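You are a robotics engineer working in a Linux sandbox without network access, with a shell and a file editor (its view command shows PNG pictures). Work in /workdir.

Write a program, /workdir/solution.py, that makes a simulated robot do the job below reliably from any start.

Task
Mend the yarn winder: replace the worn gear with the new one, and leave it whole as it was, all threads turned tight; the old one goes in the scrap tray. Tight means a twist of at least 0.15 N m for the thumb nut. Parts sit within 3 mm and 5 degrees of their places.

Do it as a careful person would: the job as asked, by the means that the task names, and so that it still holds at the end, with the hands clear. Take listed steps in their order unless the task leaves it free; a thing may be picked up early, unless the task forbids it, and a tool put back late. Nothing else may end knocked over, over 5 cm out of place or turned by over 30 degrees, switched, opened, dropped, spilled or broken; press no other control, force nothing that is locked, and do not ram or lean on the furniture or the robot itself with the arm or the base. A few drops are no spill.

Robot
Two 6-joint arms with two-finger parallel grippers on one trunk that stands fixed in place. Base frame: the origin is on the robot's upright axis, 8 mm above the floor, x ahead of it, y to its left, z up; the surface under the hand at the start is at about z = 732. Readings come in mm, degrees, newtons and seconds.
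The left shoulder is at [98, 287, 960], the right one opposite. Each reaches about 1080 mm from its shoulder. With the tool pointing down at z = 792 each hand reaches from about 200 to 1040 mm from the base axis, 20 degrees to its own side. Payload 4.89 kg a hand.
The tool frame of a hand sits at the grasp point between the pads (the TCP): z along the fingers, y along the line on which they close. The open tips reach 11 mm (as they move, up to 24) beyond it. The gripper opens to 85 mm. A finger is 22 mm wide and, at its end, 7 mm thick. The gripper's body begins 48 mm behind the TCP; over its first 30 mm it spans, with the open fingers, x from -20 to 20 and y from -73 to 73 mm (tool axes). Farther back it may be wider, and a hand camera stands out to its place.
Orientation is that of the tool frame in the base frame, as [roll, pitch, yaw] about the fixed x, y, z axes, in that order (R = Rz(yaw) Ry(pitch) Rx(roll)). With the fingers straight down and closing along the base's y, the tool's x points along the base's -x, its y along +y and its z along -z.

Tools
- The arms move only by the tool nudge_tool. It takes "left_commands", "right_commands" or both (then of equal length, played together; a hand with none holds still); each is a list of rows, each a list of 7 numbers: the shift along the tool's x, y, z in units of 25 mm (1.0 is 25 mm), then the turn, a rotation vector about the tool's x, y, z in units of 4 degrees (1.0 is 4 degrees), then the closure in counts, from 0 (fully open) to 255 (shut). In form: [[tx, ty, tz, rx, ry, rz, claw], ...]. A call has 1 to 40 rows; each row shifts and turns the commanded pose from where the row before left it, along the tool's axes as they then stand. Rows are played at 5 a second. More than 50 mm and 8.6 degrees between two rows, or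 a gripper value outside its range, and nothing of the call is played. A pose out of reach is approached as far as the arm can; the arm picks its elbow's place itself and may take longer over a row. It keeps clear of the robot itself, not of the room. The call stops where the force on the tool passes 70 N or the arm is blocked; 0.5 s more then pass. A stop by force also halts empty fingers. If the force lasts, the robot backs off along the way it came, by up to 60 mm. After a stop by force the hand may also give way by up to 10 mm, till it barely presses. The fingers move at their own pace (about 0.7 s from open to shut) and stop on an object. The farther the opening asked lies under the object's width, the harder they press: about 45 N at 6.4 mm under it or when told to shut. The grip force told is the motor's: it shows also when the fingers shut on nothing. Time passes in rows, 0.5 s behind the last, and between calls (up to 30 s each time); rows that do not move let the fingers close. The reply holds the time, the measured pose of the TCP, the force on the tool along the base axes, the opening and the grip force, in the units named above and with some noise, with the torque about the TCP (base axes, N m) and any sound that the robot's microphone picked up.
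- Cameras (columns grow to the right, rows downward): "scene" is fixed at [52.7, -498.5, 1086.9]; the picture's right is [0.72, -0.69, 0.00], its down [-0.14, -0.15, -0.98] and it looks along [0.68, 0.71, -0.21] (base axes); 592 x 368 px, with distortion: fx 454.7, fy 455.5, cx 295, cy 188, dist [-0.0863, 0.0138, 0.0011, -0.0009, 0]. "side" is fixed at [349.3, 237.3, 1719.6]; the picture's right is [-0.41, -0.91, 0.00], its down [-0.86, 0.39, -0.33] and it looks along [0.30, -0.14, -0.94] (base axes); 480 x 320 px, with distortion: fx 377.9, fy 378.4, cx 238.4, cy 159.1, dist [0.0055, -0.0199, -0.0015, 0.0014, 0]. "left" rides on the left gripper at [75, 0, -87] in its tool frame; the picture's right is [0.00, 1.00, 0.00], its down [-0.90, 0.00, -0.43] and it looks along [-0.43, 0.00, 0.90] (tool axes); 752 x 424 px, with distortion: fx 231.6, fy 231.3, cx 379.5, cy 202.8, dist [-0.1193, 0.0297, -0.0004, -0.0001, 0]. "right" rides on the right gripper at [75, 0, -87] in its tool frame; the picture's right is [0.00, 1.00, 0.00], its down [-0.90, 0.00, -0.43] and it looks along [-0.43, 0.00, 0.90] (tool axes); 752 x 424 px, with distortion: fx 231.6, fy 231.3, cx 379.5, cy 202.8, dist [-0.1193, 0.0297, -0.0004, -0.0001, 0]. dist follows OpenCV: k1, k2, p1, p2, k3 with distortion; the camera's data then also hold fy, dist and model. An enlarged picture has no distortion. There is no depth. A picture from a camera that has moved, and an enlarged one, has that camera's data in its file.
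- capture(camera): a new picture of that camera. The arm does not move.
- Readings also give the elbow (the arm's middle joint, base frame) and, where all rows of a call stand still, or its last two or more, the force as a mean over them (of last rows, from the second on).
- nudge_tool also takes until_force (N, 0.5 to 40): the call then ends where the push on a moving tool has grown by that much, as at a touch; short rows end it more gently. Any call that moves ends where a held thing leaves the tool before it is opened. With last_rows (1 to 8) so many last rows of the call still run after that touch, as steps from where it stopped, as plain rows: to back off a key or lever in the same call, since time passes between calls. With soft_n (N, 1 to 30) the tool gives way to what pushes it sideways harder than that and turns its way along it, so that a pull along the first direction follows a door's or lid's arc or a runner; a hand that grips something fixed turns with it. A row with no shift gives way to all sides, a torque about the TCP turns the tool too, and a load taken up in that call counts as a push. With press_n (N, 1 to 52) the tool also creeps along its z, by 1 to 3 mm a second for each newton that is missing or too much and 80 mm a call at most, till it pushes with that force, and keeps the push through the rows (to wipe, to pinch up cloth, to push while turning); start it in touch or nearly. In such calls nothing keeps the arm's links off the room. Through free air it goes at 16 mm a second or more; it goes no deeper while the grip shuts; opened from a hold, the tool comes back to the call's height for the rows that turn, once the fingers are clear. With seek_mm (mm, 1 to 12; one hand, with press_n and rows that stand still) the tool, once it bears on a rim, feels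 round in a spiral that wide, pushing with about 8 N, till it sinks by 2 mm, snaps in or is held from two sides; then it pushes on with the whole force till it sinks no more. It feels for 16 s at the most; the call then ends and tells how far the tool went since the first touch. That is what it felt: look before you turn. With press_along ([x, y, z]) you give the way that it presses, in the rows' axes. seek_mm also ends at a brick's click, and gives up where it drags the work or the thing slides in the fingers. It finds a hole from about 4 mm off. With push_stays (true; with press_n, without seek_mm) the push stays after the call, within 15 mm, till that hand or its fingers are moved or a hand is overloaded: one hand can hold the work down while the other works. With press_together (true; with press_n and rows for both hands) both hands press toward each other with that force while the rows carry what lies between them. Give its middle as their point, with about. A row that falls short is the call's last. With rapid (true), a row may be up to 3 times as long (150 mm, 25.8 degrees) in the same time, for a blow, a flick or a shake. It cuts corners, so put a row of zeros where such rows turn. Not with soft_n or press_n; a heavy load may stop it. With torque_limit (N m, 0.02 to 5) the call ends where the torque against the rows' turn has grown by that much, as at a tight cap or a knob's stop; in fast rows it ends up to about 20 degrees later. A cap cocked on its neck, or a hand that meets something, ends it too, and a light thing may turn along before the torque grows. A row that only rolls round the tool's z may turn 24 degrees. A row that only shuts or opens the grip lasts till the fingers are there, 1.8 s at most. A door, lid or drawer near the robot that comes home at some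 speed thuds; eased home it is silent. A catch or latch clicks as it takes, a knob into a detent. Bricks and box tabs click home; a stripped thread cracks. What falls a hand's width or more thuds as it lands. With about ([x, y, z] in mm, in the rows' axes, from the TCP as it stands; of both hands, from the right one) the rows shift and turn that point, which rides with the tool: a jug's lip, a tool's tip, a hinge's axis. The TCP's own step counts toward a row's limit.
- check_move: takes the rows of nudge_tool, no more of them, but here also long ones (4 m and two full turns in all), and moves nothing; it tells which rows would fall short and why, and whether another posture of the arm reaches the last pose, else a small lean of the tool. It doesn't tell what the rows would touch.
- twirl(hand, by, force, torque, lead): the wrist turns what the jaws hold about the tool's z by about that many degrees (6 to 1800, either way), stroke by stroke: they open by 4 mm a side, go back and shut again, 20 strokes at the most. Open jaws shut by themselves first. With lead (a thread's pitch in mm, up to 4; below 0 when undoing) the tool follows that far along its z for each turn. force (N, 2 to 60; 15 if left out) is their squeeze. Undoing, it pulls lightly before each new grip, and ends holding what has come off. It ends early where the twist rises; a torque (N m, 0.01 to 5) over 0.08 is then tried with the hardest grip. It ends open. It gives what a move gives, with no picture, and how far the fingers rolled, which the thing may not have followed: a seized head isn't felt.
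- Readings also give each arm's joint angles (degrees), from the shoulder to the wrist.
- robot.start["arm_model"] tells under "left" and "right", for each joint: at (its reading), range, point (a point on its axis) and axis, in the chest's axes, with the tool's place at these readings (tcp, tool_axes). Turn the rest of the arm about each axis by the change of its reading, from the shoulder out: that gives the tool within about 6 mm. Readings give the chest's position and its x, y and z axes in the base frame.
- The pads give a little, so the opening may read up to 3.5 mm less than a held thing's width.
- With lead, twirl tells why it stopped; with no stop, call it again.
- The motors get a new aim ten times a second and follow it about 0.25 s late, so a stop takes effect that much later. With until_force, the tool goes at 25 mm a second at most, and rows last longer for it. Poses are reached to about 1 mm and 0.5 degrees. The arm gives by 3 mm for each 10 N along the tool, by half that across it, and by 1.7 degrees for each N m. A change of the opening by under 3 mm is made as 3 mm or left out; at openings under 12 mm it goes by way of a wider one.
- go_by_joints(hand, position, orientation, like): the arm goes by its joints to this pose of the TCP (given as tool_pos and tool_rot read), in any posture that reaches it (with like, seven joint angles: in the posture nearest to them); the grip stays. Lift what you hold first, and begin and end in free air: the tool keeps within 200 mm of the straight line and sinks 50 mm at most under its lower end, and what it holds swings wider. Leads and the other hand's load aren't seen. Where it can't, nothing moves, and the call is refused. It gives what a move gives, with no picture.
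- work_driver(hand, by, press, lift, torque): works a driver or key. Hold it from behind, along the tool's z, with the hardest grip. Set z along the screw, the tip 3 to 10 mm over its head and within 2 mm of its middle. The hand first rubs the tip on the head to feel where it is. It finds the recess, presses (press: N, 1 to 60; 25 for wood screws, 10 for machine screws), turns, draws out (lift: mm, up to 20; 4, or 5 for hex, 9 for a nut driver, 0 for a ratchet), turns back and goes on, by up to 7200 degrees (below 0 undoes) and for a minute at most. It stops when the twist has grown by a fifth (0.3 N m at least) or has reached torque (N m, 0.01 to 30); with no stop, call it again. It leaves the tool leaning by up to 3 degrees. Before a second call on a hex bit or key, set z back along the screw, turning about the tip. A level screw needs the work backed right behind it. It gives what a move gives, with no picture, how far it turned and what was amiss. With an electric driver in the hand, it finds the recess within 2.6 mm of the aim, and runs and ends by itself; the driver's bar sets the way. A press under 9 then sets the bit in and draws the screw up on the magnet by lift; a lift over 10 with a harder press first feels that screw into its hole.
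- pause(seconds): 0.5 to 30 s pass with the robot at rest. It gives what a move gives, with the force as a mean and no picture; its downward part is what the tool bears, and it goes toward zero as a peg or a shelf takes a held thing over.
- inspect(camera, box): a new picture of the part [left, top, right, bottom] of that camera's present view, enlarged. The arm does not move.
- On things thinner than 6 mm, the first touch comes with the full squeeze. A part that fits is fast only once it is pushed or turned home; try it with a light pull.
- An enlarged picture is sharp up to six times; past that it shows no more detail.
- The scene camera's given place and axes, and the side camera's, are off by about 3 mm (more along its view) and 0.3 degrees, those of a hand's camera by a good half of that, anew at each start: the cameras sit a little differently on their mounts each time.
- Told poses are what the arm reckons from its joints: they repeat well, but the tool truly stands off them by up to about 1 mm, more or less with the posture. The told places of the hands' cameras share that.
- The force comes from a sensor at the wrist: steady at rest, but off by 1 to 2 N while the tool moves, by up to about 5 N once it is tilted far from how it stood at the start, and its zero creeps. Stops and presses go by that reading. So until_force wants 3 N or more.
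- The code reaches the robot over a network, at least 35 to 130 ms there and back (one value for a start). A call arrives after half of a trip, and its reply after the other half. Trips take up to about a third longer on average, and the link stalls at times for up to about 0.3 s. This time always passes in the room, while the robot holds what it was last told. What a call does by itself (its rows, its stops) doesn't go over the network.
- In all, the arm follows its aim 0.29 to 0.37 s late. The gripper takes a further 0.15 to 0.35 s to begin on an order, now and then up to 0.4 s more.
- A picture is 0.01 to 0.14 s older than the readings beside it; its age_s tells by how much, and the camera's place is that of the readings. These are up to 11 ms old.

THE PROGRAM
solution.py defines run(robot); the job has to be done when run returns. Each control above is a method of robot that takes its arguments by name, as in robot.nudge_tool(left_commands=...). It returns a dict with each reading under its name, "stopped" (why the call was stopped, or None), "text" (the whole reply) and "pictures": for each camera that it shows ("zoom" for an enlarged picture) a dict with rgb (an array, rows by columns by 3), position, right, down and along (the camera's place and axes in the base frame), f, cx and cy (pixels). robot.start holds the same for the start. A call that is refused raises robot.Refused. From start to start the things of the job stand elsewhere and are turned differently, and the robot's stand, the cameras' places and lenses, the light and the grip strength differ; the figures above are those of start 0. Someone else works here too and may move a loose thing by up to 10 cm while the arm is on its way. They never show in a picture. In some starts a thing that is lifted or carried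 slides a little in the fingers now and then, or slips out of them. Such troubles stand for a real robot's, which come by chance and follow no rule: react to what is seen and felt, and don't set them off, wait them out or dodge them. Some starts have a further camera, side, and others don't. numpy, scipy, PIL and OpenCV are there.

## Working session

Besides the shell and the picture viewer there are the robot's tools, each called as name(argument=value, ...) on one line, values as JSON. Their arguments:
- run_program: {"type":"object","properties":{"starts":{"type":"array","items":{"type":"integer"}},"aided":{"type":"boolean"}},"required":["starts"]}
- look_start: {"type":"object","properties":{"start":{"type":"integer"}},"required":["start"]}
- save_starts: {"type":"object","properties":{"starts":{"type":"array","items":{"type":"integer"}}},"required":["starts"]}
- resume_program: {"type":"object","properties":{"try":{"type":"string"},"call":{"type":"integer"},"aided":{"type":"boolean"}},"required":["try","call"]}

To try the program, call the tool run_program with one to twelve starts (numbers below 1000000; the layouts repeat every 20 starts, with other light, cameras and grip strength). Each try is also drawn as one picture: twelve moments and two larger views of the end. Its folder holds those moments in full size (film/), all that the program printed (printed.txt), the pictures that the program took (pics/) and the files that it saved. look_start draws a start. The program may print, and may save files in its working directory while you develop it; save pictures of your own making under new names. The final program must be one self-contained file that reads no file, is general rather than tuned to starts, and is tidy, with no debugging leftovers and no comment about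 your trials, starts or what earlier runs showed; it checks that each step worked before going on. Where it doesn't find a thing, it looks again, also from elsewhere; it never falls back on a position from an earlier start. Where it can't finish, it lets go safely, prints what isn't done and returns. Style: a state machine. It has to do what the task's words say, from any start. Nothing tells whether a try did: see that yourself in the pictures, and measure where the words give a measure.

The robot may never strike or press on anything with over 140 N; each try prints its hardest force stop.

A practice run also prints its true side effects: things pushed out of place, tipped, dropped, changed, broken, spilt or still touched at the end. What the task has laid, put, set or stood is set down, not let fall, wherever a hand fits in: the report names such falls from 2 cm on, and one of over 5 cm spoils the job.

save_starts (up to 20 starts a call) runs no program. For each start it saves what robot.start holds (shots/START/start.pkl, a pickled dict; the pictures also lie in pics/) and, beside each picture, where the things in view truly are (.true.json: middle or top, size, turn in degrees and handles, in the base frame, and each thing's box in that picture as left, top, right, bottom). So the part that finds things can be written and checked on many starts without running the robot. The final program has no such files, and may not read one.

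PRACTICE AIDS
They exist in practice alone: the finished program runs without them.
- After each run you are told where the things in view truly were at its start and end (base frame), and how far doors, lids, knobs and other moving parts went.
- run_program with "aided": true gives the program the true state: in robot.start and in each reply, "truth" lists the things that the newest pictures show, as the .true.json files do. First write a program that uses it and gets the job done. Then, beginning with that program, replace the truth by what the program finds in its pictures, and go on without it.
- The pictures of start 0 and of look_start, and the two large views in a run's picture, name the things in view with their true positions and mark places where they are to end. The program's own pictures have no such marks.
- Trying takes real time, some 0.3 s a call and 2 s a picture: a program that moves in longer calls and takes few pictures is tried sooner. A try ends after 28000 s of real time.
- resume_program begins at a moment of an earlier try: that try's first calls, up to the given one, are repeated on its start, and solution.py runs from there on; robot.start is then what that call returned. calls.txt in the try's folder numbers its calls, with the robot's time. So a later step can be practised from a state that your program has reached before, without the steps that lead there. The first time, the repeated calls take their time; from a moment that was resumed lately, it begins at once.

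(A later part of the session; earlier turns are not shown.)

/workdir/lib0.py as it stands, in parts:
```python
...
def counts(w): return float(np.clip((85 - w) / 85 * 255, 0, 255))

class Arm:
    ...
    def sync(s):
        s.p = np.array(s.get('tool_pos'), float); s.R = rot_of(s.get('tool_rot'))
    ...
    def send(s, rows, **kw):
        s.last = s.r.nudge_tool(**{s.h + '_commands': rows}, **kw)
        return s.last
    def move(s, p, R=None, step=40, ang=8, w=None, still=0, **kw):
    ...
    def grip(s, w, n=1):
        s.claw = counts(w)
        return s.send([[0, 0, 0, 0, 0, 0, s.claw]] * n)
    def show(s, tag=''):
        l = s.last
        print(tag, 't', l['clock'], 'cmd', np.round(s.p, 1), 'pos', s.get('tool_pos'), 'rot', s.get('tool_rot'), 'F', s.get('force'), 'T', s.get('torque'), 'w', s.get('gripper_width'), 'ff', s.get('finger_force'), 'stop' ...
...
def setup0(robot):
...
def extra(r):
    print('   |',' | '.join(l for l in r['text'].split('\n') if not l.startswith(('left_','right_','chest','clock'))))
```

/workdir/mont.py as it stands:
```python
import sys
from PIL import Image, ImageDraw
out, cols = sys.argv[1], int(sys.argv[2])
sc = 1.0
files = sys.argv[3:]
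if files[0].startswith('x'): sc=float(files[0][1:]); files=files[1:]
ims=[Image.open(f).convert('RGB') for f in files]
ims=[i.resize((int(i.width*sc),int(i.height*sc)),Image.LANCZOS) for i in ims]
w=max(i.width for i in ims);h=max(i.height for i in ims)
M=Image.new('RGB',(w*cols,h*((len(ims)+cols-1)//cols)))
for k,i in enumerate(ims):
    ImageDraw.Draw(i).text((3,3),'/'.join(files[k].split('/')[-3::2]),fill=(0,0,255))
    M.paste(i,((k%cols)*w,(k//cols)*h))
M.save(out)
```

resume_program(try="runs/005_start0", call=88, aided=true)

```text
start 0: the program ran to its end; ended at 607 s after 66 calls; force stops 0; side effects: none; picture: runs/006_start0/film.png
truly, at the start (base frame, mm): large gear middle [641.0, 163.0, 762.0], turned -89.0 degrees; small gear middle [643.0, 55.0, 762.0], turned -89.0 degrees; new gear middle [679.0, 336.0, 744.0], turned 23.0 degrees; gear cover middle [642.0, 109.0, 789.0], turned -89.0 degrees; thumb nut middle [639.0, 234.0, 789.0], turned -89.0 degrees; thumb nut middle [645.0, -16.0, 789.0], turned -89.0 degrees; hand wheel middle [641.0, 163.0, 800.0], turned -89.0 degrees; winding cone middle [643.0, 55.0, 824.0], turned -89.0 degrees; worn gear middle [642.0, 99.0, 762.0], turned -89.0 degrees; scrap tray top [739.0, -169.0, 736.0], turned -89.0 degrees; scrap tray middle [739.0, -169.0, 743.0], turned -89.0 degrees
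truly, at the end (base frame, mm): large gear middle [641.0, 163.0, 762.0], turned -89.0 degrees; small gear middle [643.0, 55.0, 762.0], turned -89.0 degrees; new gear middle [679.0, 336.0, 744.0], turned 23.0 degrees; gear cover middle [402.0, 105.0, 746.0], turned -88.0 degrees; thumb nut middle [529.0, 232.0, 740.0], turned -81.0 degrees; thumb nut middle [535.0, -18.0, 740.0], turned -29.0 degrees; hand wheel middle [511.0, 161.0, 750.0], turned -89.0 degrees; winding cone middle [513.0, 53.0, 774.0], turned -89.0 degrees; worn gear middle [738.0, -169.0, 748.0], turned -89.0 degrees; scrap tray top [739.0, -169.0, 736.0], turned -89.0 degrees; leaflet middle [913.0, 161.0, 865.0], turned -103.0 degrees; scrap tray middle [739.0, -169.0, 743.0], turned -89.0 degrees
, -178.5] F [0.8, -0.6, -2.3] T [0.08, 0.12, -0.03] w 12.0 ff 45.0 stop None
up t 561.3 cmd [642. 109. 862.] pos [642.1, 109.7, 862.7] rot [180.0, 0.0, -178.5] F [0.6, -0.5, -2.1] T [0.09, 0.08, -0.01] w 12.0 ff 44.6 stop None
   truth [('gear cover', [642.0, 110.0, 843.0], -89.0, 0)]
touch t 569.2 cmd [402.5 104.4 765.8] pos [402.5, 104.4, 765.8] rot [-180.0, -0.1, -178.5] F [0.1, -0.5, -1.8] T [0.04, 0.01, 0.01] w 12.0 ff 45.1 stop stopped in row 8 (left hand): the force on the tool changed by as much as was asked; the commanded pose now lies on the row's line, as far along as the tool got
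   truth [('gear cover', [402.0, 105.0, 746.0], -88.0, 0)]
   truth [('worn gear', [642.0, 99.0, 762.0], -89.0, 0)]
gear t 580.6 cmd [642.2  99.  789. ] pos [642.4, 99.2, 789.1] rot [-180.0, -0.1, -178.5] F [0.9, -1.1, 0.8] T [0.15, 0.11, -0.02] w 30.4 ff 0.0 stop None
   truth [('worn gear', [642.0, 99.0, 762.0], -89.0, 0)]
grip t 582.3 cmd [642.2  99.  789. ] pos [642.4, 99.2, 789.2] rot [-180.0, -0.1, -178.5] F [0.7, -1.3, 0.7] T [0.19, 0.09, -0.02] w 20.0 ff 44.6 stop None
pull t 583.5 cmd [642.2  99.  794. ] pos [642.2, 99.4, 794.0] rot [-180.0, -0.1, -178.5] F [0.2, -1.0, -0.4] T [0.15, 0.02, -0.01] w 20.0 ff 44.8 stop None
pull t 584.8 cmd [642.2  99.  799. ] pos [642.4, 99.0, 799.3] rot [-180.0, -0.1, -178.5] F [0.6, -0.1, 0.0] T [0.03, 0.08, -0.03] w 20.0 ff 44.6 stop None
pull t 586.1 cmd [642.2  99.  804. ] pos [642.2, 99.2, 804.3] rot [-180.0, -0.1, -178.5] F [0.6, -0.3, -1.0] T [0.05, 0.09, 0.02] w 20.0 ff 44.2 stop None
pull t 587.4 cmd [642.2  99.  809. ] pos [642.1, 99.4, 809.4] rot [-180.0, -0.2, -178.5] F [0.9, -1.9, -1.4] T [0.29, 0.1, -0.03] w 20.0 ff 45.1 stop None
pull t 588.7 cmd [642.2  99.  814. ] pos [642.0, 99.3, 814.3] rot [-180.0, -0.1, -178.5] F [0.7, -0.7, -1.1] T [0.12, 0.11, -0.02] w 20.0 ff 45.0 stop None
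up t 589.6 cmd [642.2  99.  852. ] pos [642.0, 99.3, 852.0] rot [-180.0, -0.2, -178.5] F [0.9, -0.5, -0.7] T [0.09, 0.09, 0.0] w 20.0 ff 44.5 stop None
   truth [('worn gear', [642.0, 100.0, 826.0], -89.0, 0)]
touch t 598.3 cmd [ 738.2 -168.9  775. ] pos [738.2, -168.9, 775.0] rot [180.0, 0.0, -178.4] F [1.4, -0.6, 1.4] T [0.06, 0.2, -0.01] w 20.0 ff 44.7 stop stopped in row 8 (left hand): the force on the tool changed by as much as was asked; the commanded pose now lies on the row's line, as far along as the tool got
   truth [('worn gear', [738.0, -169.0, 748.0], -89.0, 0)]
   truth [('worn gear', [738.0, -169.0, 748.0], -89.0, 0)]
```

```bash
cd /workdir; R=runs/006_start0; cut -c1-200 $R/printed.txt; Z=($(ls $R/pics/*zoom.png)); echo ${#Z[@]}; python3 mont.py pics/a.png 2 ${Z[@]: -8}
```

```text
   | fingers rolled: -840.0 | strokes: 6
 t 480.2 cmd [645.  -16.1 813.1] pos [645.0, -16.1, 813.1] rot [179.6, 0.0, -58.9] F [0.7, -1.0, 0.7] T [0.15, 0.12, -0.03] w 38.4 ff 0.1 stop None
   | fingers rolled: -660.0 | strokes: 5 | stopped: it has come off its thread and is still held
 t 535.8 cmd [645.7 -16.2 818.8] pos [645.7, -16.2, 818.8] rot [179.3, 0.2, -58.7] F [0.8, -0.9, -0.6] T [0.13, 0.11, -0.02] w 26.0 ff 44.6 stop it has come off its thread and is still held
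up t 536.9 cmd [645. -16. 832.] pos [645.1, -15.6, 831.9] rot [179.3, 0.2, -58.7] F [1.0, -0.4, -0.2] T [0.06, 0.14, 0.0] w 26.0 ff 44.8 stop None
up t 540.6 cmd [645. -16. 832.] pos [645.2, -15.6, 832.2] rot [180.0, -0.1, -178.4] F [0.3, -1.0, -0.1] T [0.13, 0.03, -0.01] w 26.0 ff 44.3 stop None
   truth [('thumb nut', [529.0, 232.0, 740.0], -81.0, 0), ('thumb nut', [645.0, -15.0, 815.0], -29.0, 1)]
touch t 545.6 cmd [534.6 -18.8 757.6] pos [534.6, -18.8, 757.6] rot [179.9, 0.0, -178.5] F [0.7, -0.5, 0.7] T [0.04, 0.07, 0.02] w 26.0 ff 45.1 stop stopped in row 7 (left hand): the force on the tool
cover t 552.3 cmd [642. 109. 808.] pos [642.3, 109.6, 808.2] rot [180.0, -0.1, -178.5] F [0.5, -0.6, 1.6] T [0.11, 0.07, 0.0] w 30.4 ff 0.0 stop None
   truth [('gear cover', [642.0, 109.0, 789.0], -89.0, 0)]
grip t 554.0 cmd [642. 109. 808.] pos [642.3, 109.6, 808.3] rot [-179.9, -0.1, -178.5] F [-0.1, -0.5, 1.4] T [-0.14, 0.05, -0.06] w 12.0 ff 44.8 stop None
pull t 555.2 cmd [642. 109. 816.] pos [642.2, 109.8, 815.9] rot [180.0, -0.1, -178.5] F [0.7, -1.0, -2.0] T [0.15, 0.11, -0.01] w 12.0 ff 44.3 stop None
pull t 556.5 cmd [642. 109. 824.] pos [642.1, 109.8, 824.0] rot [180.0, -0.1, -178.5] F [1.1, -0.4, -2.4] T [0.09, 0.17, -0.01] w 12.0 ff 44.8 stop None
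pull t 557.8 cmd [642. 109. 832.] pos [642.0, 109.8, 832.2] rot [180.0, -0.1, -178.5] F [1.1, -1.0, -2.8] T [0.16, 0.18, 0.0] w 12.0 ff 45.0 stop None
pull t 559.1 cmd [642. 109. 840.] pos [642.2, 109.7, 839.9] rot [180.0, -0.1, -178.5] F [1.5, -0.5, -2.1] T [0.07, 0.22, -0.01] w 12.0 ff 45.0 stop None
pull t 560.4 cmd [642. 109. 848.] pos [642.1, 109.7, 848.1] rot [180.0, -0.1, -178.5] F [0.8, -0.6, -2.3] T [0.08, 0.12, -0.03] w 12.0 ff 45.0 stop None
up t 561.3 cmd [642. 109. 862.] pos [642.1, 109.7, 862.7] rot [180.0, 0.0, -178.5] F [0.6, -0.5, -2.1] T [0.09, 0.08, -0.01] w 12.0 ff 44.6 stop None
   truth [('gear cover', [642.0, 110.0, 843.0], -89.0, 0)]
touch t 569.2 cmd [402.5 104.4 765.8] pos [402.5, 104.4, 765.8] rot [-180.0, -0.1, -178.5] F [0.1, -0.5, -1.8] T [0.04, 0.01, 0.01] w 12.0 ff 45.1 stop stopped in row 8 (left hand): the force on the t
   truth [('gear cover', [402.0, 105.0, 746.0], -88.0, 0)]
   truth [('worn gear', [642.0, 99.0, 762.0], -89.0, 0)]
gear t 580.6 cmd [642.2  99.  789. ] pos [642.4, 99.2, 789.1] rot [-180.0, -0.1, -178.5] F [0.9, -1.1, 0.8] T [0.15, 0.11, -0.02] w 30.4 ff 0.0 stop None
   truth [('worn gear', [642.0, 99.0, 762.0], -89.0, 0)]
grip t 582.3 cmd [642.2  99.  789. ] pos [642.4, 99.2, 789.2] rot [-180.0, -0.1, -178.5] F [0.7, -1.3, 0.7] T [0.19, 0.09, -0.02] w 20.0 ff 44.6 stop None
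pull t 583.5 cmd [642.2  99.  794. ] pos [642.2, 99.4, 794.0] rot [-180.0, -0.1, -178.5] F [0.2, -1.0, -0.4] T [0.15, 0.02, -0.01] w 20.0 ff 44.8 stop None
pull t 584.8 cmd [642.2  99.  799. ] pos [642.4, 99.0, 799.3] rot [-180.0, -0.1, -178.5] F [0.6, -0.1, 0.0] T [0.03, 0.08, -0.03] w 20.0 ff 44.6 stop None
pull t 586.1 cmd [642.2  99.  804. ] pos [642.2, 99.2, 804.3] rot [-180.0, -0.1, -178.5] F [0.6, -0.3, -1.0] T [0.05, 0.09, 0.02] w 20.0 ff 44.2 stop None
pull t 587.4 cmd [642.2  99.  809. ] pos [642.1, 99.4, 809.4] rot [-180.0, -0.2, -178.5] F [0.9, -1.9, -1.4] T [0.29, 0.1, -0.03] w 20.0 ff 45.1 stop None
pull t 588.7 cmd [642.2  99.  814. ] pos [642.0, 99.3, 814.3] rot [-180.0, -0.1, -178.5] F [0.7, -0.7, -1.1] T [0.12, 0.11, -0.02] w 20.0 ff 45.0 stop None
up t 589.6 cmd [642.2  99.  852. ] pos [642.0, 99.3, 852.0] rot [-180.0, -0.2, -178.5] F [0.9, -0.5, -0.7] T [0.09, 0.09, 0.0] w 20.0 ff 44.5 stop None
   truth [('worn gear', [642.0, 100.0, 826.0], -89.0, 0)]
touch t 598.3 cmd [ 738.2 -168.9  775. ] pos [738.2, -168.9, 775.0] rot [180.0, 0.0, -178.4] F [1.4, -0.6, 1.4] T [0.06, 0.2, -0.01] w 20.0 ff 44.7 stop stopped in row 8 (left hand): the force on the 
   truth [('worn gear', [738.0, -169.0, 748.0], -89.0, 0)]
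   truth [('worn gear', [738.0, -169.0, 748.0], -89.0, 0)]
10
```

View /workdir/pics/a.png

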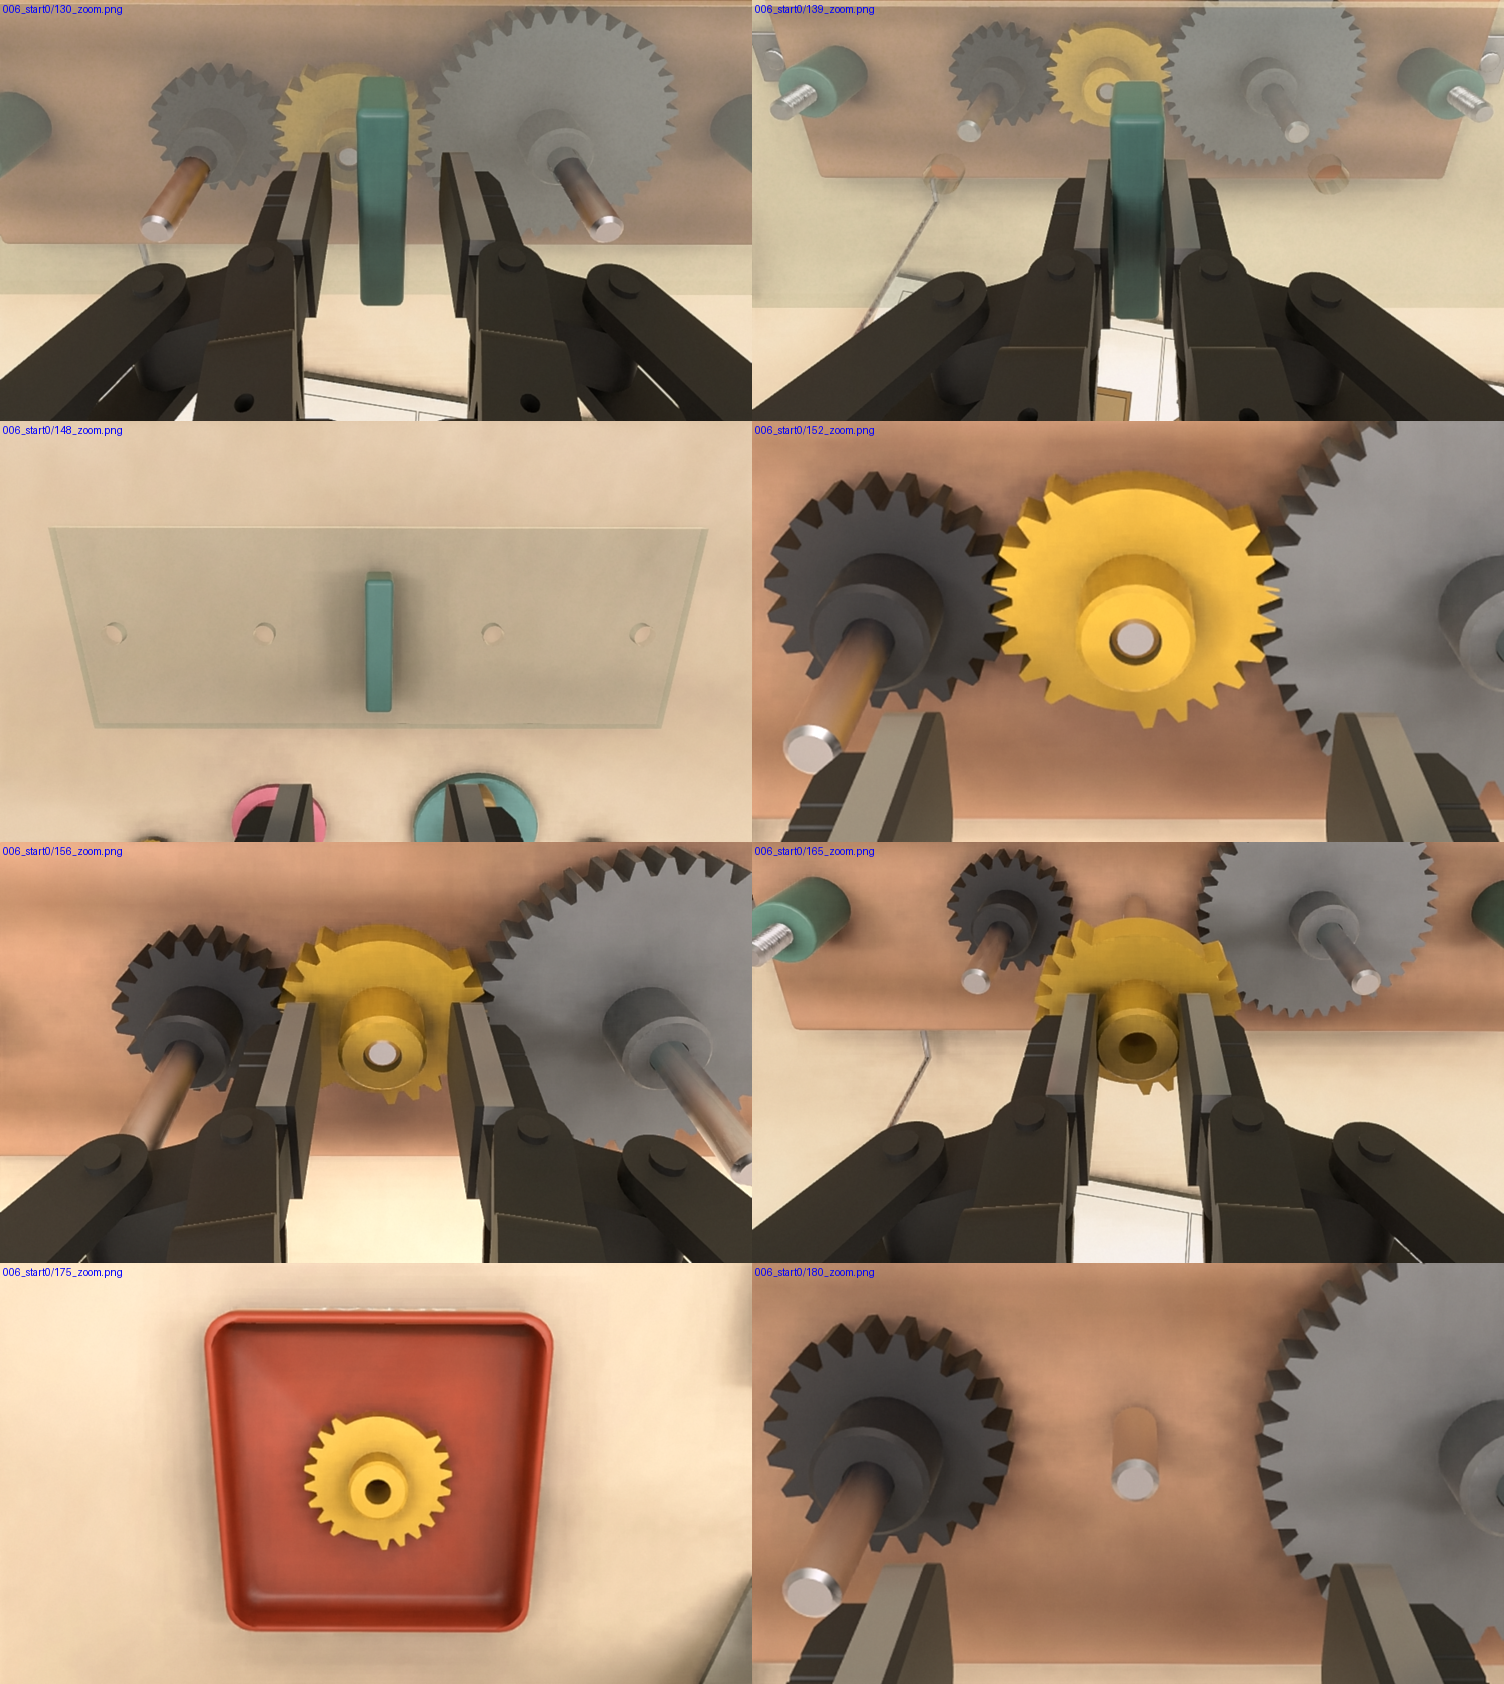

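```bash
cd /workdir; cat > exp1.py <<'E'
def run(robot):
    robot.start = robot.pause(seconds=0.5)
    A,W,R,yaw,snap = setup0(robot)
    def probe(u,ztop,zlow,offs,name):
        for du,dv in offs:
            A.move(W(u+du,dv,ztop),step=10,still=3); A.show(f'above {du} {dv}')
            A.move(W(u+du,dv,zlow),step=2,until_force=5); A.last['stopped']=bool(A.last['stopped']); A.show('   touch')
            A.move([*A.p[:2],W(0,0,ztop)[2]],step=10)
    g=np.array([679,336,732.])
    A.move(W(10,0,150)); A.move(g+[0,0,150],w=40); A.move(g+[0,0,90],still=2); snap(g+[0,0,15],35,['new gear'])
    A.move(g+[0,0,39],step=15,still=2); A.grip(0); A.show('grip')
    A.move(g+[0,0,150]); A.move(W(10,0,150)); A.move(W(10,0,90),step=20); snap(A.p+[0,0,-20],35,['new gear'])
    probe(10,86,55,[(0,3),(0,2),(0,1.2),(0,-2),(0,-1.2),(2,0),(1.2,0),(0,0)],'new gear')
    A.move(W(10,0,54),step=2,until_force=8); A.show('seat'); A.grip(30); A.move(W(10,0,110),step=20); snap(W(10,0,35),35,['new gear'])
    A.move(W(0,0,190)); A.move(W(0,-240,190)); A.move(W(0,-240,33.5),step=25,still=3); A.grip(0); A.show('cover')
    A.move(W(0,-240,190),step=25); A.move(W(0,0,190),step=25); A.move(W(0,0,125),step=25); snap(A.p+[0,0,-20],50,['gear cover'])
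    probe(0,118,72,[(0,4),(0,2.5),(0,1.5),(0,-2.5),(0,-1.5),(2.5,0),(1.5,0),(0,0)],'')
    A.move(W(0,0,72),step=2,until_force=8); A.show('seat'); A.grip(30); A.move(W(0,0,130),step=20); snap(W(0,0,45),70,['gear cover'])
    A.move(W(-125,0,130)); A.move(W(-125,-110,130),w=40); A.move(W(-125,-110,27),step=25,still=3); A.grip(0); A.show('nut')
    A.move(W(-125,-110,110),step=25);A.move(W(-125,0,110),step=25); snap(A.p+[0,0,-20],35,['thumb nut'])
    probe(-125,95,75,[(0,4),(0,2.5),(0,1.5),(0,-2.5),(0,-1.5),(2.5,0),(1.5,0),(0,0)],'')
    snap(A.p+[0,0,-20],35,['thumb nut'])
E
cat lib0.py exp1.py > solution.py; tail -1 runs/006_start0/calls.txt
```

```text
154 606.8 s inspect
```

resume_program(try="runs/006_start0", call=154, aided=true)

```text
start 0: the program ran to its end; ended at 783 s after 114 calls; force stops 0; side effects: winder nut0 is still touched; picture: runs/007_start0/film.png
truly, at the start (base frame, mm): large gear middle [641.0, 163.0, 762.0], turned -89.0 degrees; small gear middle [643.0, 55.0, 762.0], turned -89.0 degrees; new gear middle [679.0, 336.0, 744.0], turned 23.0 degrees; gear cover middle [642.0, 109.0, 789.0], turned -89.0 degrees; thumb nut middle [639.0, 234.0, 789.0], turned -89.0 degrees; thumb nut middle [645.0, -16.0, 789.0], turned -89.0 degrees; hand wheel middle [641.0, 163.0, 800.0], turned -89.0 degrees; winding cone middle [643.0, 55.0, 824.0], turned -89.0 degrees; worn gear middle [642.0, 99.0, 762.0], turned -89.0 degrees; scrap tray top [739.0, -169.0, 736.0], turned -89.0 degrees; scrap tray middle [739.0, -169.0, 743.0], turned -89.0 degrees
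truly, at the end (base frame, mm): large gear middle [641.0, 163.0, 762.0], turned -89.0 degrees; small gear middle [643.0, 55.0, 762.0], turned -89.0 degrees; new gear middle [642.0, 99.0, 762.0], turned 23.0 degrees; gear cover middle [642.0, 109.0, 789.0], turned -89.0 degrees; thumb nut middle [640.0, 234.0, 807.0], turned -76.0 degrees; thumb nut middle [535.0, -18.0, 740.0], turned -29.0 degrees; hand wheel middle [511.0, 161.0, 750.0], turned -89.0 degrees; winding cone middle [513.0, 53.0, 774.0], turned -89.0 degrees; worn gear middle [738.0, -169.0, 748.0], turned -89.0 degrees; scrap tray top [739.0, -169.0, 736.0], turned -89.0 degrees; leaflet middle [913.0, 161.0, 865.0], turned -103.0 degrees; scrap tray middle [739.0, -169.0, 743.0], turned -89.0 degrees
 touch t 751.2 cmd [642.7 233.3 819.6] pos [642.7, 233.3, 819.6] rot [-179.8, 0.0, -178.6] F [0.7, -1.3, 1.2] T [0.18, 0.09, -0.02] w 25.6 ff 44.4 stop True
above 0 2.5 t 753.6 cmd [641.5 234.  827. ] pos [641.8, 234.0, 826.5] rot [-179.8, 0.0, -178.6] F [0.3, -0.7, -0.2] T [0.08, 0.05, -0.02] w 25.6 ff 44.3 stop None
   touch t 755.5 cmd [641.1 234.4 819.5] pos [641.1, 234.4, 819.5] rot [-179.8, 0.0, -178.6] F [1.2, 0.1, 0.9] T [-0.03, 0.13, -0.02] w 25.6 ff 44.8 stop True
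above 0 1.5 t 757.9 cmd [640.5 234.  827. ] pos [640.5, 234.0, 826.8] rot [-179.8, 0.0, -178.6] F [0.8, -0.6, 0.7] T [0.09, 0.13, -0.01] w 25.6 ff 44.1 stop None
   touch t 759.8 cmd [639.9 233.6 818.5] pos [639.9, 233.6, 818.5] rot [-179.8, 0.0, -178.6] F [-0.1, -1.0, 1.7] T [0.13, 0.13, -0.02] w 25.6 ff 44.7 stop True
above 0 -2.5 t 762.2 cmd [636.5 233.9 827. ] pos [637.4, 233.9, 827.0] rot [-179.8, 0.0, -178.6] F [1.4, -0.3, 0.0] T [0.05, 0.22, -0.02] w 25.6 ff 44.7 stop None
   touch t 764.3 cmd [637.6 233.9 816.2] pos [637.6, 233.9, 816.2] rot [-179.8, 0.0, -178.6] F [0.8, -1.4, 1.2] T [0.2, 0.16, -0.02] w 25.2 ff 44.4 stop True
above 0 -1.5 t 766.9 cmd [637.5 233.9 827. ] pos [636.9, 234.6, 827.1] rot [-179.8, 0.0, -178.6] F [0.8, -0.7, 0.3] T [0.11, 0.13, -0.01] w 25.2 ff 44.3 stop None
   touch t 768.9 cmd [637.4 233.7 816.5] pos [637.4, 233.7, 816.5] rot [-179.8, 0.0, -178.6] F [0.0, -1.1, 1.8] T [0.1, 0.0, -0.01] w 25.2 ff 44.4 stop True
above 2.5 0 t 771.5 cmd [639.1 231.5 827. ] pos [638.3, 231.5, 827.4] rot [-179.8, 0.0, -178.6] F [1.1, -0.6, -0.3] T [0.09, 0.17, 0.0] w 25.2 ff 45.4 stop None
   touch t 773.3 cmd [637.9 232.3 819.3] pos [637.9, 232.3, 819.3] rot [-179.8, 0.0, -178.6] F [0.2, 0.3, 0.8] T [0.11, 0.14, 0.02] w 25.2 ff 44.8 stop True
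above 1.5 0 t 775.7 cmd [639.  232.5 827. ] pos [640.0, 231.8, 827.3] rot [-179.8, 0.0, -178.6] F [0.4, -1.1, -0.2] T [0.16, 0.08, -0.01] w 25.2 ff 45.4 stop None
   touch t 777.5 cmd [639.9 231.6 820.3] pos [639.9, 231.6, 820.3] rot [-179.8, 0.0, -178.6] F [0.9, -1.1, 1.4] T [0.13, 0.1, 0.01] w 25.2 ff 44.7 stop True
above 0 0 t 779.9 cmd [639. 234. 827.] pos [639.1, 233.9, 826.4] rot [-179.8, 0.0, -178.6] F [0.4, -1.1, 0.6] T [0.17, 0.06, 0.0] w 25.2 ff 44.9 stop None
   touch t 781.8 cmd [638.5 234.  818.7] pos [638.5, 234.0, 818.7] rot [-179.8, 0.0, -178.6] F [0.3, -0.9, 1.2] T [0.13, 0.12, -0.01] w 25.2 ff 45.2 stop True
   truth [('thumb nut', [640.0, 234.0, 807.0], -76.0, 0), ('thumb nut', [535.0, -18.0, 740.0], -29.0, 0)]
```

```bash
cd /workdir; R=runs/007_start0; sed -e 's/ rot \[[^]]*\]//; s/ ff [0-9.]*//' $R/printed.txt | cut -c1-150 ; Z=($(ls $R/pics/*zoom.png)); echo ${#Z[@]}; python3 mont.py pics/a.png 2 ${Z[@]: -8}
```

```text
   truth [('new gear', [679.0, 336.0, 744.0], 23.0, 0)]
grip t 615.8 cmd [679. 336. 771.] pos [678.6, 335.7, 771.2] F [0.4, -0.7, 0.7] T [0.08, 0.05, 0.0] w 18.4 stop None
   truth [('new gear', [642.0, 99.0, 795.0], 23.0, 0)]
above 0 3 t 623.6 cmd [645.2  99.1 818. ] pos [645.1, 98.7, 818.2] F [0.5, -0.1, 0.2] T [0.01, 0.06, 0.0] w 18.4 stop None
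   touch t 625.4 cmd [645.2  98.6 812. ] pos [645.2, 98.6, 812.0] F [0.8, -0.4, 1.6] T [0.06, 0.09, 0.01] w 18.4 stop True
above 0 2 t 627.8 cmd [644.2  99.1 818. ] pos [644.2, 99.2, 818.1] F [0.9, -0.5, 0.7] T [0.06, 0.12, -0.01] w 18.4 stop None
   touch t 629.6 cmd [643.4  99.  811.1] pos [643.4, 99.0, 811.1] F [0.5, -0.5, 0.6] T [0.05, 0.24, -0.03] w 18.4 stop True
above 0 1.2 t 632.0 cmd [643.4  99.  818. ] pos [643.5, 99.2, 818.3] F [0.8, -1.2, -0.7] T [0.18, 0.12, -0.02] w 18.4 stop None
   touch t 634.0 cmd [643.2  99.3 810.5] pos [643.2, 99.3, 810.5] F [-1.5, -2.6, 2.7] T [0.18, 0.18, -0.01] w 18.4 stop True
above 0 -2 t 636.4 cmd [640.2  99.  818. ] pos [641.1, 98.9, 818.4] F [0.6, -0.9, -0.2] T [0.14, 0.09, -0.03] w 18.4 stop None
   touch t 640.3 cmd [640.2  99.  787. ] pos [641.5, 98.5, 789.2] F [0.3, -0.3, 3.1] T [0.09, 0.06, 0.01] w 18.4 stop False
above 0 -1.2 t 643.3 cmd [641.  99. 818.] pos [641.6, 98.9, 818.6] F [0.9, -0.8, -0.3] T [0.11, 0.13, -0.02] w 18.4 stop None
   touch t 647.1 cmd [641.  99. 787.] pos [641.9, 98.8, 789.1] F [1.0, -0.5, 2.4] T [0.09, 0.15, 0.01] w 18.4 stop False
above 2 0 t 650.1 cmd [642.3  97.  818. ] pos [643.6, 97.0, 819.2] F [0.8, -1.0, 0.4] T [0.14, 0.13, 0.0] w 18.4 stop None
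   touch t 652.1 cmd [643.2  97.6 811.3] pos [643.2, 97.6, 811.3] F [0.6, -1.2, 0.4] T [0.25, 0.16, -0.01] w 18.4 stop True
above 1.2 0 t 654.5 cmd [642.3  97.8 818. ] pos [642.9, 96.9, 818.1] F [1.1, -1.2, -0.2] T [0.19, 0.15, -0.01] w 18.4 stop None
   touch t 656.4 cmd [642.3  98.2 810.6] pos [642.3, 98.2, 810.6] F [-0.3, -0.1, 1.2] T [0.2, 0.03, -0.02] w 18.4 stop True
above 0 0 t 658.8 cmd [642.2  99.  818. ] pos [642.3, 98.3, 818.3] F [1.3, -0.8, -0.6] T [0.1, 0.18, 0.0] w 18.4 stop None
   touch t 663.0 cmd [642.4  98.4 789. ] pos [642.4, 98.4, 789.0] F [0.2, -0.3, 1.3] T [0.07, 0.03, 0.02] w 18.4 stop True
seat t 668.5 cmd [642.2  98.5 789.2] pos [642.2, 98.5, 789.2] F [0.6, 0.1, 1.9] T [0.09, 0.14, -0.01] w 18.4 stop stopped in row 17 (left hand): the f
   truth [('new gear', [642.0, 99.0, 762.0], 23.0, 0)]
cover t 678.8 cmd [402.1 103.2 765.5] pos [402.3, 102.6, 764.5] F [0.4, -0.5, 1.4] T [0.28, 0.01, 0.04] w 12.0 stop None
   truth [('gear cover', [642.0, 108.0, 840.0], -88.0, 0)]
above 0 4 t 686.4 cmd [646.  109.1 850. ] pos [645.8, 108.8, 850.1] F [1.5, -0.9, -1.0] T [0.13, 0.21, -0.02] w 12.0 stop None
   touch t 688.6 cmd [646.1 108.4 839.2] pos [646.1, 108.4, 839.2] F [0.8, -0.5, -1.2] T [0.07, 0.09, 0.0] w 12.0 stop True
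above 0 2.5 t 691.2 cmd [644.5 109.1 850. ] pos [644.4, 109.0, 850.0] F [0.9, -1.0, -1.6] T [0.15, 0.13, -0.04] w 12.0 stop None
   touch t 693.5 cmd [644.1 108.9 839.1] pos [644.1, 108.9, 839.1] F [1.0, -1.1, -1.2] T [0.16, 0.14, 0.0] w 12.0 stop True
above 0 1.5 t 696.0 cmd [643.5 109.  850. ] pos [644.1, 109.0, 849.8] F [1.3, -0.7, -2.2] T [0.08, 0.17, -0.03] w 12.0 stop None
   touch t 698.3 cmd [643.7 108.9 838.8] pos [643.7, 108.9, 838.8] F [0.9, -1.9, -1.0] T [0.28, 0.12, -0.01] w 12.0 stop True
above 0 -2.5 t 700.9 cmd [639.5 108.9 850. ] pos [639.1, 108.8, 850.0] F [1.8, -0.5, -1.3] T [0.09, 0.25, 0.01] w 12.0 stop None
   touch t 703.1 cmd [639.3 108.8 839.3] pos [639.3, 108.8, 839.3] F [0.9, -1.3, -1.3] T [0.19, 0.11, -0.01] w 12.0 stop True
above 0 -1.5 t 705.7 cmd [640.5 109.  850. ] pos [640.7, 109.1, 849.4] F [0.8, -1.0, -1.8] T [0.15, 0.13, -0.01] w 12.0 stop None
   touch t 709.4 cmd [641.3 109.  821.5] pos [641.3, 109.0, 821.5] F [1.0, -0.6, -0.9] T [0.08, 0.04, -0.04] w 12.0 stop True
above 2.5 0 t 712.2 cmd [642.1 106.5 850. ] pos [641.6, 106.9, 850.4] F [0.6, -1.1, -1.3] T [0.15, 0.1, -0.02] w 12.0 stop None
   touch t 714.6 cmd [641.5 107.  838.9] pos [641.5, 107.0, 838.9] F [1.7, 0.8, -0.4] T [0.1, 0.15, 0.0] w 12.0 stop True
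above 1.5 0 t 717.2 cmd [642.  107.5 850. ] pos [641.6, 107.5, 849.9] F [0.9, -1.5, -1.9] T [0.21, 0.14, -0.03] w 12.0 stop None
   touch t 719.5 cmd [642.1 107.6 838.6] pos [642.1, 107.6, 838.6] F [0.9, -0.8, -2.2] T [0.13, 0.12, -0.01] w 12.0 stop True
above 0 0 t 722.0 cmd [642. 109. 850.] pos [641.8, 108.4, 850.1] F [0.6, -1.0, -2.0] T [0.15, 0.1, -0.04] w 12.0 stop None
   touch t 727.4 cmd [642.  108.3 807.1] pos [642.0, 108.3, 807.1] F [0.5, -1.0, -1.3] T [0.12, 0.1, -0.01] w 12.0 stop True
seat t 734.6 cmd [642. 109. 804.] pos [642.2, 108.7, 807.2] F [0.2, 0.0, 3.6] T [-0.3, 0.16, -0.1] w 12.0 stop None
   truth [('gear cover', [642.0, 109.0, 789.0], -89.0, 0)]
nut t 744.5 cmd [529.  231.3 759. ] pos [528.6, 230.1, 759.8] F [0.6, -1.2, 0.8] T [0.19, 0.11, -0.02] w 25.6 stop None
   truth [('thumb nut', [639.0, 233.0, 823.0], -81.0, 1), ('thumb nut', [535.0, -18.0, 740.0], -29.0, 0)]
above 0 4 t 749.4 cmd [643.  234.1 827. ] pos [642.1, 233.8, 827.7] F [0.8, -1.2, -0.1] T [0.18, 0.12, -0.01] w 25.6 stop None
   touch t 751.2 cmd [642.7 233.3 819.6] pos [642.7, 233.3, 819.6] F [0.7, -1.3, 1.2] T [0.18, 0.09, -0.02] w 25.6 stop True
above 0 2.5 t 753.6 cmd [641.5 234.  827. ] pos [641.8, 234.0, 826.5] F [0.3, -0.7, -0.2] T [0.08, 0.05, -0.02] w 25.6 stop None
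   touch t 755.5 cmd [641.1 234.4 819.5] pos [641.1, 234.4, 819.5] F [1.2, 0.1, 0.9] T [-0.03, 0.13, -0.02] w 25.6 stop True
above 0 1.5 t 757.9 cmd [640.5 234.  827. ] pos [640.5, 234.0, 826.8] F [0.8, -0.6, 0.7] T [0.09, 0.13, -0.01] w 25.6 stop None
   touch t 759.8 cmd [639.9 233.6 818.5] pos [639.9, 233.6, 818.5] F [-0.1, -1.0, 1.7] T [0.13, 0.13, -0.02] w 25.6 stop True
above 0 -2.5 t 762.2 cmd [636.5 233.9 827. ] pos [637.4, 233.9, 827.0] F [1.4, -0.3, 0.0] T [0.05, 0.22, -0.02] w 25.6 stop None
   touch t 764.3 cmd [637.6 233.9 816.2] pos [637.6, 233.9, 816.2] F [0.8, -1.4, 1.2] T [0.2, 0.16, -0.02] w 25.2 stop True
above 0 -1.5 t 766.9 cmd [637.5 233.9 827. ] pos [636.9, 234.6, 827.1] F [0.8, -0.7, 0.3] T [0.11, 0.13, -0.01] w 25.2 stop None
   touch t 768.9 cmd [637.4 233.7 816.5] pos [637.4, 233.7, 816.5] F [0.0, -1.1, 1.8] T [0.1, 0.0, -0.01] w 25.2 stop True
above 2.5 0 t 771.5 cmd [639.1 231.5 827. ] pos [638.3, 231.5, 827.4] F [1.1, -0.6, -0.3] T [0.09, 0.17, 0.0] w 25.2 stop None
   touch t 773.3 cmd [637.9 232.3 819.3] pos [637.9, 232.3, 819.3] F [0.2, 0.3, 0.8] T [0.11, 0.14, 0.02] w 25.2 stop True
above 1.5 0 t 775.7 cmd [639.  232.5 827. ] pos [640.0, 231.8, 827.3] F [0.4, -1.1, -0.2] T [0.16, 0.08, -0.01] w 25.2 stop None
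   touch t 777.5 cmd [639.9 231.6 820.3] pos [639.9, 231.6, 820.3] F [0.9, -1.1, 1.4] T [0.13, 0.1, 0.01] w 25.2 stop True
above 0 0 t 779.9 cmd [639. 234. 827.] pos [639.1, 233.9, 826.4] F [0.4, -1.1, 0.6] T [0.17, 0.06, 0.0] w 25.2 stop None
   touch t 781.8 cmd [638.5 234.  818.7] pos [638.5, 234.0, 818.7] F [0.3, -0.9, 1.2] T [0.13, 0.12, -0.01] w 25.2 stop True
   truth [('thumb nut', [640.0, 234.0, 807.0], -76.0, 0), ('thumb nut', [535.0, -18.0, 740.0], -29.0, 0)]
8
```

```bash
cd /workdir; cat > exp1.py <<'E'
def run(robot):
    robot.start = robot.pause(seconds=0.5)
    A,W,R,yaw,snap = setup0(robot); A.claw=255
    def tr(names):
        r=robot.inspect(camera='side', box=[135, 110, 310, 220])
        print('   truth',[(t['name'],t['centre'],t['yaw'],t['tilt']) for t in r['truth'] if 'centre' in t and t['name'] in names])
    def still(n,**kw):
        A.send([[0,0,0,0,0,0,A.claw]]*n,**kw); A.sync(); extra(A.last)
    A.move(W(-125,2.5,92),still=2); A.move(W(-125,2.5,80),step=2,until_force=4); A.show('touch')
    still(3,press_n=8,seek_mm=4); A.show('seek'); snap(A.p+[0,0,-20],35,['thumb nut'])
    still(5,press_n=10); A.show('press'); tr(['thumb nut'])
    # own strokes
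    def roll(deg,dz,**kw):
        n=int(np.ceil(abs(deg)/20)); A.send([[0,0,dz/n/25,0,0,deg/n/4,A.claw]]*n,**kw); 
    try:
        roll(120,0.4,torque_limit=0.2); A.show('roll'); extra(A.last)
    except robot.Refused as e:
        print('refused',e); roll(120,0,torque_limit=0.2); A.show('roll0'); extra(A.last)
    tr(['thumb nut'])
    for k in range(3):
        A.grip(34); roll(-240,0); A.grip(0); A.show('regrip')
        roll(240,0,torque_limit=0.2,press_n=4); A.show('roll'); extra(A.last); tr(['thumb nut'])
    A.grip(34); roll(-120,0); A.sync()
    for k in range(4):
        r=A.last=robot.twirl(hand='left',by=1800,force=15,torque=0.25,lead=1.25); extra(r); A.sync(); A.show(); tr(['thumb nut'])
        if r['stopped']: break
    A.claw=counts(38); A.move(A.p,R); A.grip(0); A.show('regrip')
    for k in range(5):
        roll(2,0); A.show('extra'); extra(A.last)
    tr(['thumb nut'])
    A.grip(40); A.sync(); A.move(W(-125,0,200),R)
    for name,u,zg,w,foot in (('hand wheel',-54,85,28,50),('winding cone',54,122,28,50)):
        A.move(W(u,-130,200),R,w=55); A.move(W(u,-130,zg-foot),step=25,still=3); A.grip(0); A.show('grip')
        A.move(W(u,-130,zg+50)); A.move(W(u,0,zg+50)); A.move(W(u,2.5,zg+30),still=2);
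        A.move(W(u,2.5,zg-5),step=2,until_force=4); A.show('touch')
        still(3,press_n=8,seek_mm=4); A.show('seek'); snap(A.p+[0,0,-20],45,[name])
        for f in (8,15,25,35,45,52):
            still(8,press_n=f); A.show(f'press {f}'); tr([name])
        A.grip(55); A.show('open'); A.move(W(u,0,200)); tr([name])
E
cat lib0.py exp1.py > solution.py; tail -1 runs/007_start0/calls.txt
```

```text
268 782.8 s inspect
```

resume_program(try="runs/007_start0", call=268, aided=true)

```text
start 0: the program ran to its end; ended at 1021 s after 91 calls; force stops 0; side effects: none; picture: runs/008_start0/film.png
truly, at the start (base frame, mm): large gear middle [641.0, 163.0, 762.0], turned -89.0 degrees; small gear middle [643.0, 55.0, 762.0], turned -89.0 degrees; new gear middle [679.0, 336.0, 744.0], turned 23.0 degrees; gear cover middle [642.0, 109.0, 789.0], turned -89.0 degrees; thumb nut middle [639.0, 234.0, 789.0], turned -89.0 degrees; thumb nut middle [645.0, -16.0, 789.0], turned -89.0 degrees; hand wheel middle [641.0, 163.0, 800.0], turned -89.0 degrees; winding cone middle [643.0, 55.0, 824.0], turned -89.0 degrees; worn gear middle [642.0, 99.0, 762.0], turned -89.0 degrees; scrap tray top [739.0, -169.0, 736.0], turned -89.0 degrees; scrap tray middle [739.0, -169.0, 743.0], turned -89.0 degrees
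truly, at the end (base frame, mm): large gear middle [641.0, 163.0, 762.0], turned -89.0 degrees; small gear middle [643.0, 55.0, 762.0], turned -89.0 degrees; new gear middle [642.0, 99.0, 762.0], turned 23.0 degrees; gear cover middle [642.0, 110.0, 789.0], turned -89.0 degrees; thumb nut middle [639.0, 234.0, 789.0], turned -99.0 degrees; thumb nut middle [535.0, -18.0, 740.0], turned -29.0 degrees; hand wheel middle [641.0, 163.0, 800.0], turned -89.0 degrees; winding cone middle [643.0, 55.0, 824.0], turned -89.0 degrees; worn gear middle [738.0, -169.0, 748.0], turned -89.0 degrees; scrap tray top [739.0, -169.0, 736.0], turned -89.0 degrees; leaflet middle [913.0, 161.0, 865.0], turned -103.0 degrees; scrap tray middle [739.0, -169.0, 743.0], turned -89.0 degrees
tool's z of: [190.0, -150.0] | the left tool went since the first touch: [-1.1, 0.2, -14.4] | stopped in row 3 (left hand): it sank and bears again, or is held from two sides; the commanded pose is now the measured one
seek t 1003.0 cmd [643.9  54.9 840.5] pos [643.9, 54.9, 840.5] rot [179.9, 0.1, -178.7] F [-0.9, -1.5, 0.6] T [0.14, 0.17, -0.02] w 34.8 ff 45.1 stop stopped in row 3 (left hand): it sank and bears again, or is held from two sides; the commanded pose is now the measured one
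   truth [('winding cone', [645.0, 55.0, 833.0], -89.0, 2)]
   | left joints allow a turn about the tool's z of: [190.0, -150.0]
press 8 t 1005.4 cmd [643.8  54.8 833.4] pos [643.8, 54.8, 833.4] rot [179.9, 0.0, -178.7] F [-6.0, 0.0, 5.0] T [0.15, 0.23, 0.0] w 34.8 ff 44.9 stop None
   truth [('winding cone', [645.0, 55.0, 826.0], -89.0, 3)]
   | left joints allow a turn about the tool's z of: [190.0, -150.0]
press 15 t 1007.7 cmd [643.5  54.8 832.5] pos [643.5, 54.8, 832.5] rot [179.9, 0.2, -178.7] F [-9.0, 2.0, 14.0] T [0.1, 0.21, 0.0] w 34.8 ff 44.5 stop None
   truth [('winding cone', [644.0, 55.0, 825.0], -89.0, 2)]
   | left joints allow a turn about the tool's z of: [190.0, -150.0]
press 25 t 1010.1 cmd [643.5  54.8 832.3] pos [643.5, 54.8, 832.3] rot [179.9, 0.2, -178.7] F [-11.8, 3.4, 24.4] T [0.14, 0.27, -0.01] w 34.8 ff 44.9 stop None
   truth [('winding cone', [644.0, 55.0, 825.0], -89.0, 2)]
   | left joints allow a turn about the tool's z of: [190.0, -150.0] | heard: snap
press 35 t 1012.4 cmd [643.5  54.9 831.3] pos [643.5, 54.9, 831.3] rot [179.9, 0.3, -178.7] F [-14.2, 4.8, 35.3] T [0.19, 0.38, 0.0] w 34.8 ff 44.8 stop None
   truth [('winding cone', [644.0, 55.0, 824.0], -89.0, 1)]
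   | left joints allow a turn about the tool's z of: [190.0, -150.0]
press 45 t 1014.8 cmd [643.5  54.9 831.3] pos [643.5, 54.9, 831.3] rot [179.9, 0.3, -178.6] F [-16.9, 5.9, 45.6] T [0.23, 0.45, 0.06] w 34.8 ff 45.0 stop None
   truth [('winding cone', [644.0, 55.0, 824.0], -89.0, 1)]
   | left joints allow a turn about the tool's z of: [190.0, -150.0]
press 52 t 1017.2 cmd [643.4  54.9 831.3] pos [643.4, 54.9, 831.3] rot [179.9, 0.4, -178.6] F [-18.4, 6.5, 52.2] T [0.27, 0.48, 0.06] w 34.8 ff 45.0 stop None
   truth [('winding cone', [644.0, 55.0, 824.0], -89.0, 1)]
open t 1020.0 cmd [643.4  54.9 831.3] pos [643.1, 54.9, 831.3] rot [179.9, 0.3, -178.7] F [0.3, -0.5, 1.1] T [0.08, 0.06, 0.0] w 55.2 ff 0.1 stop None
   truth [('winding cone', [643.0, 55.0, 824.0], -89.0, 0)]
```

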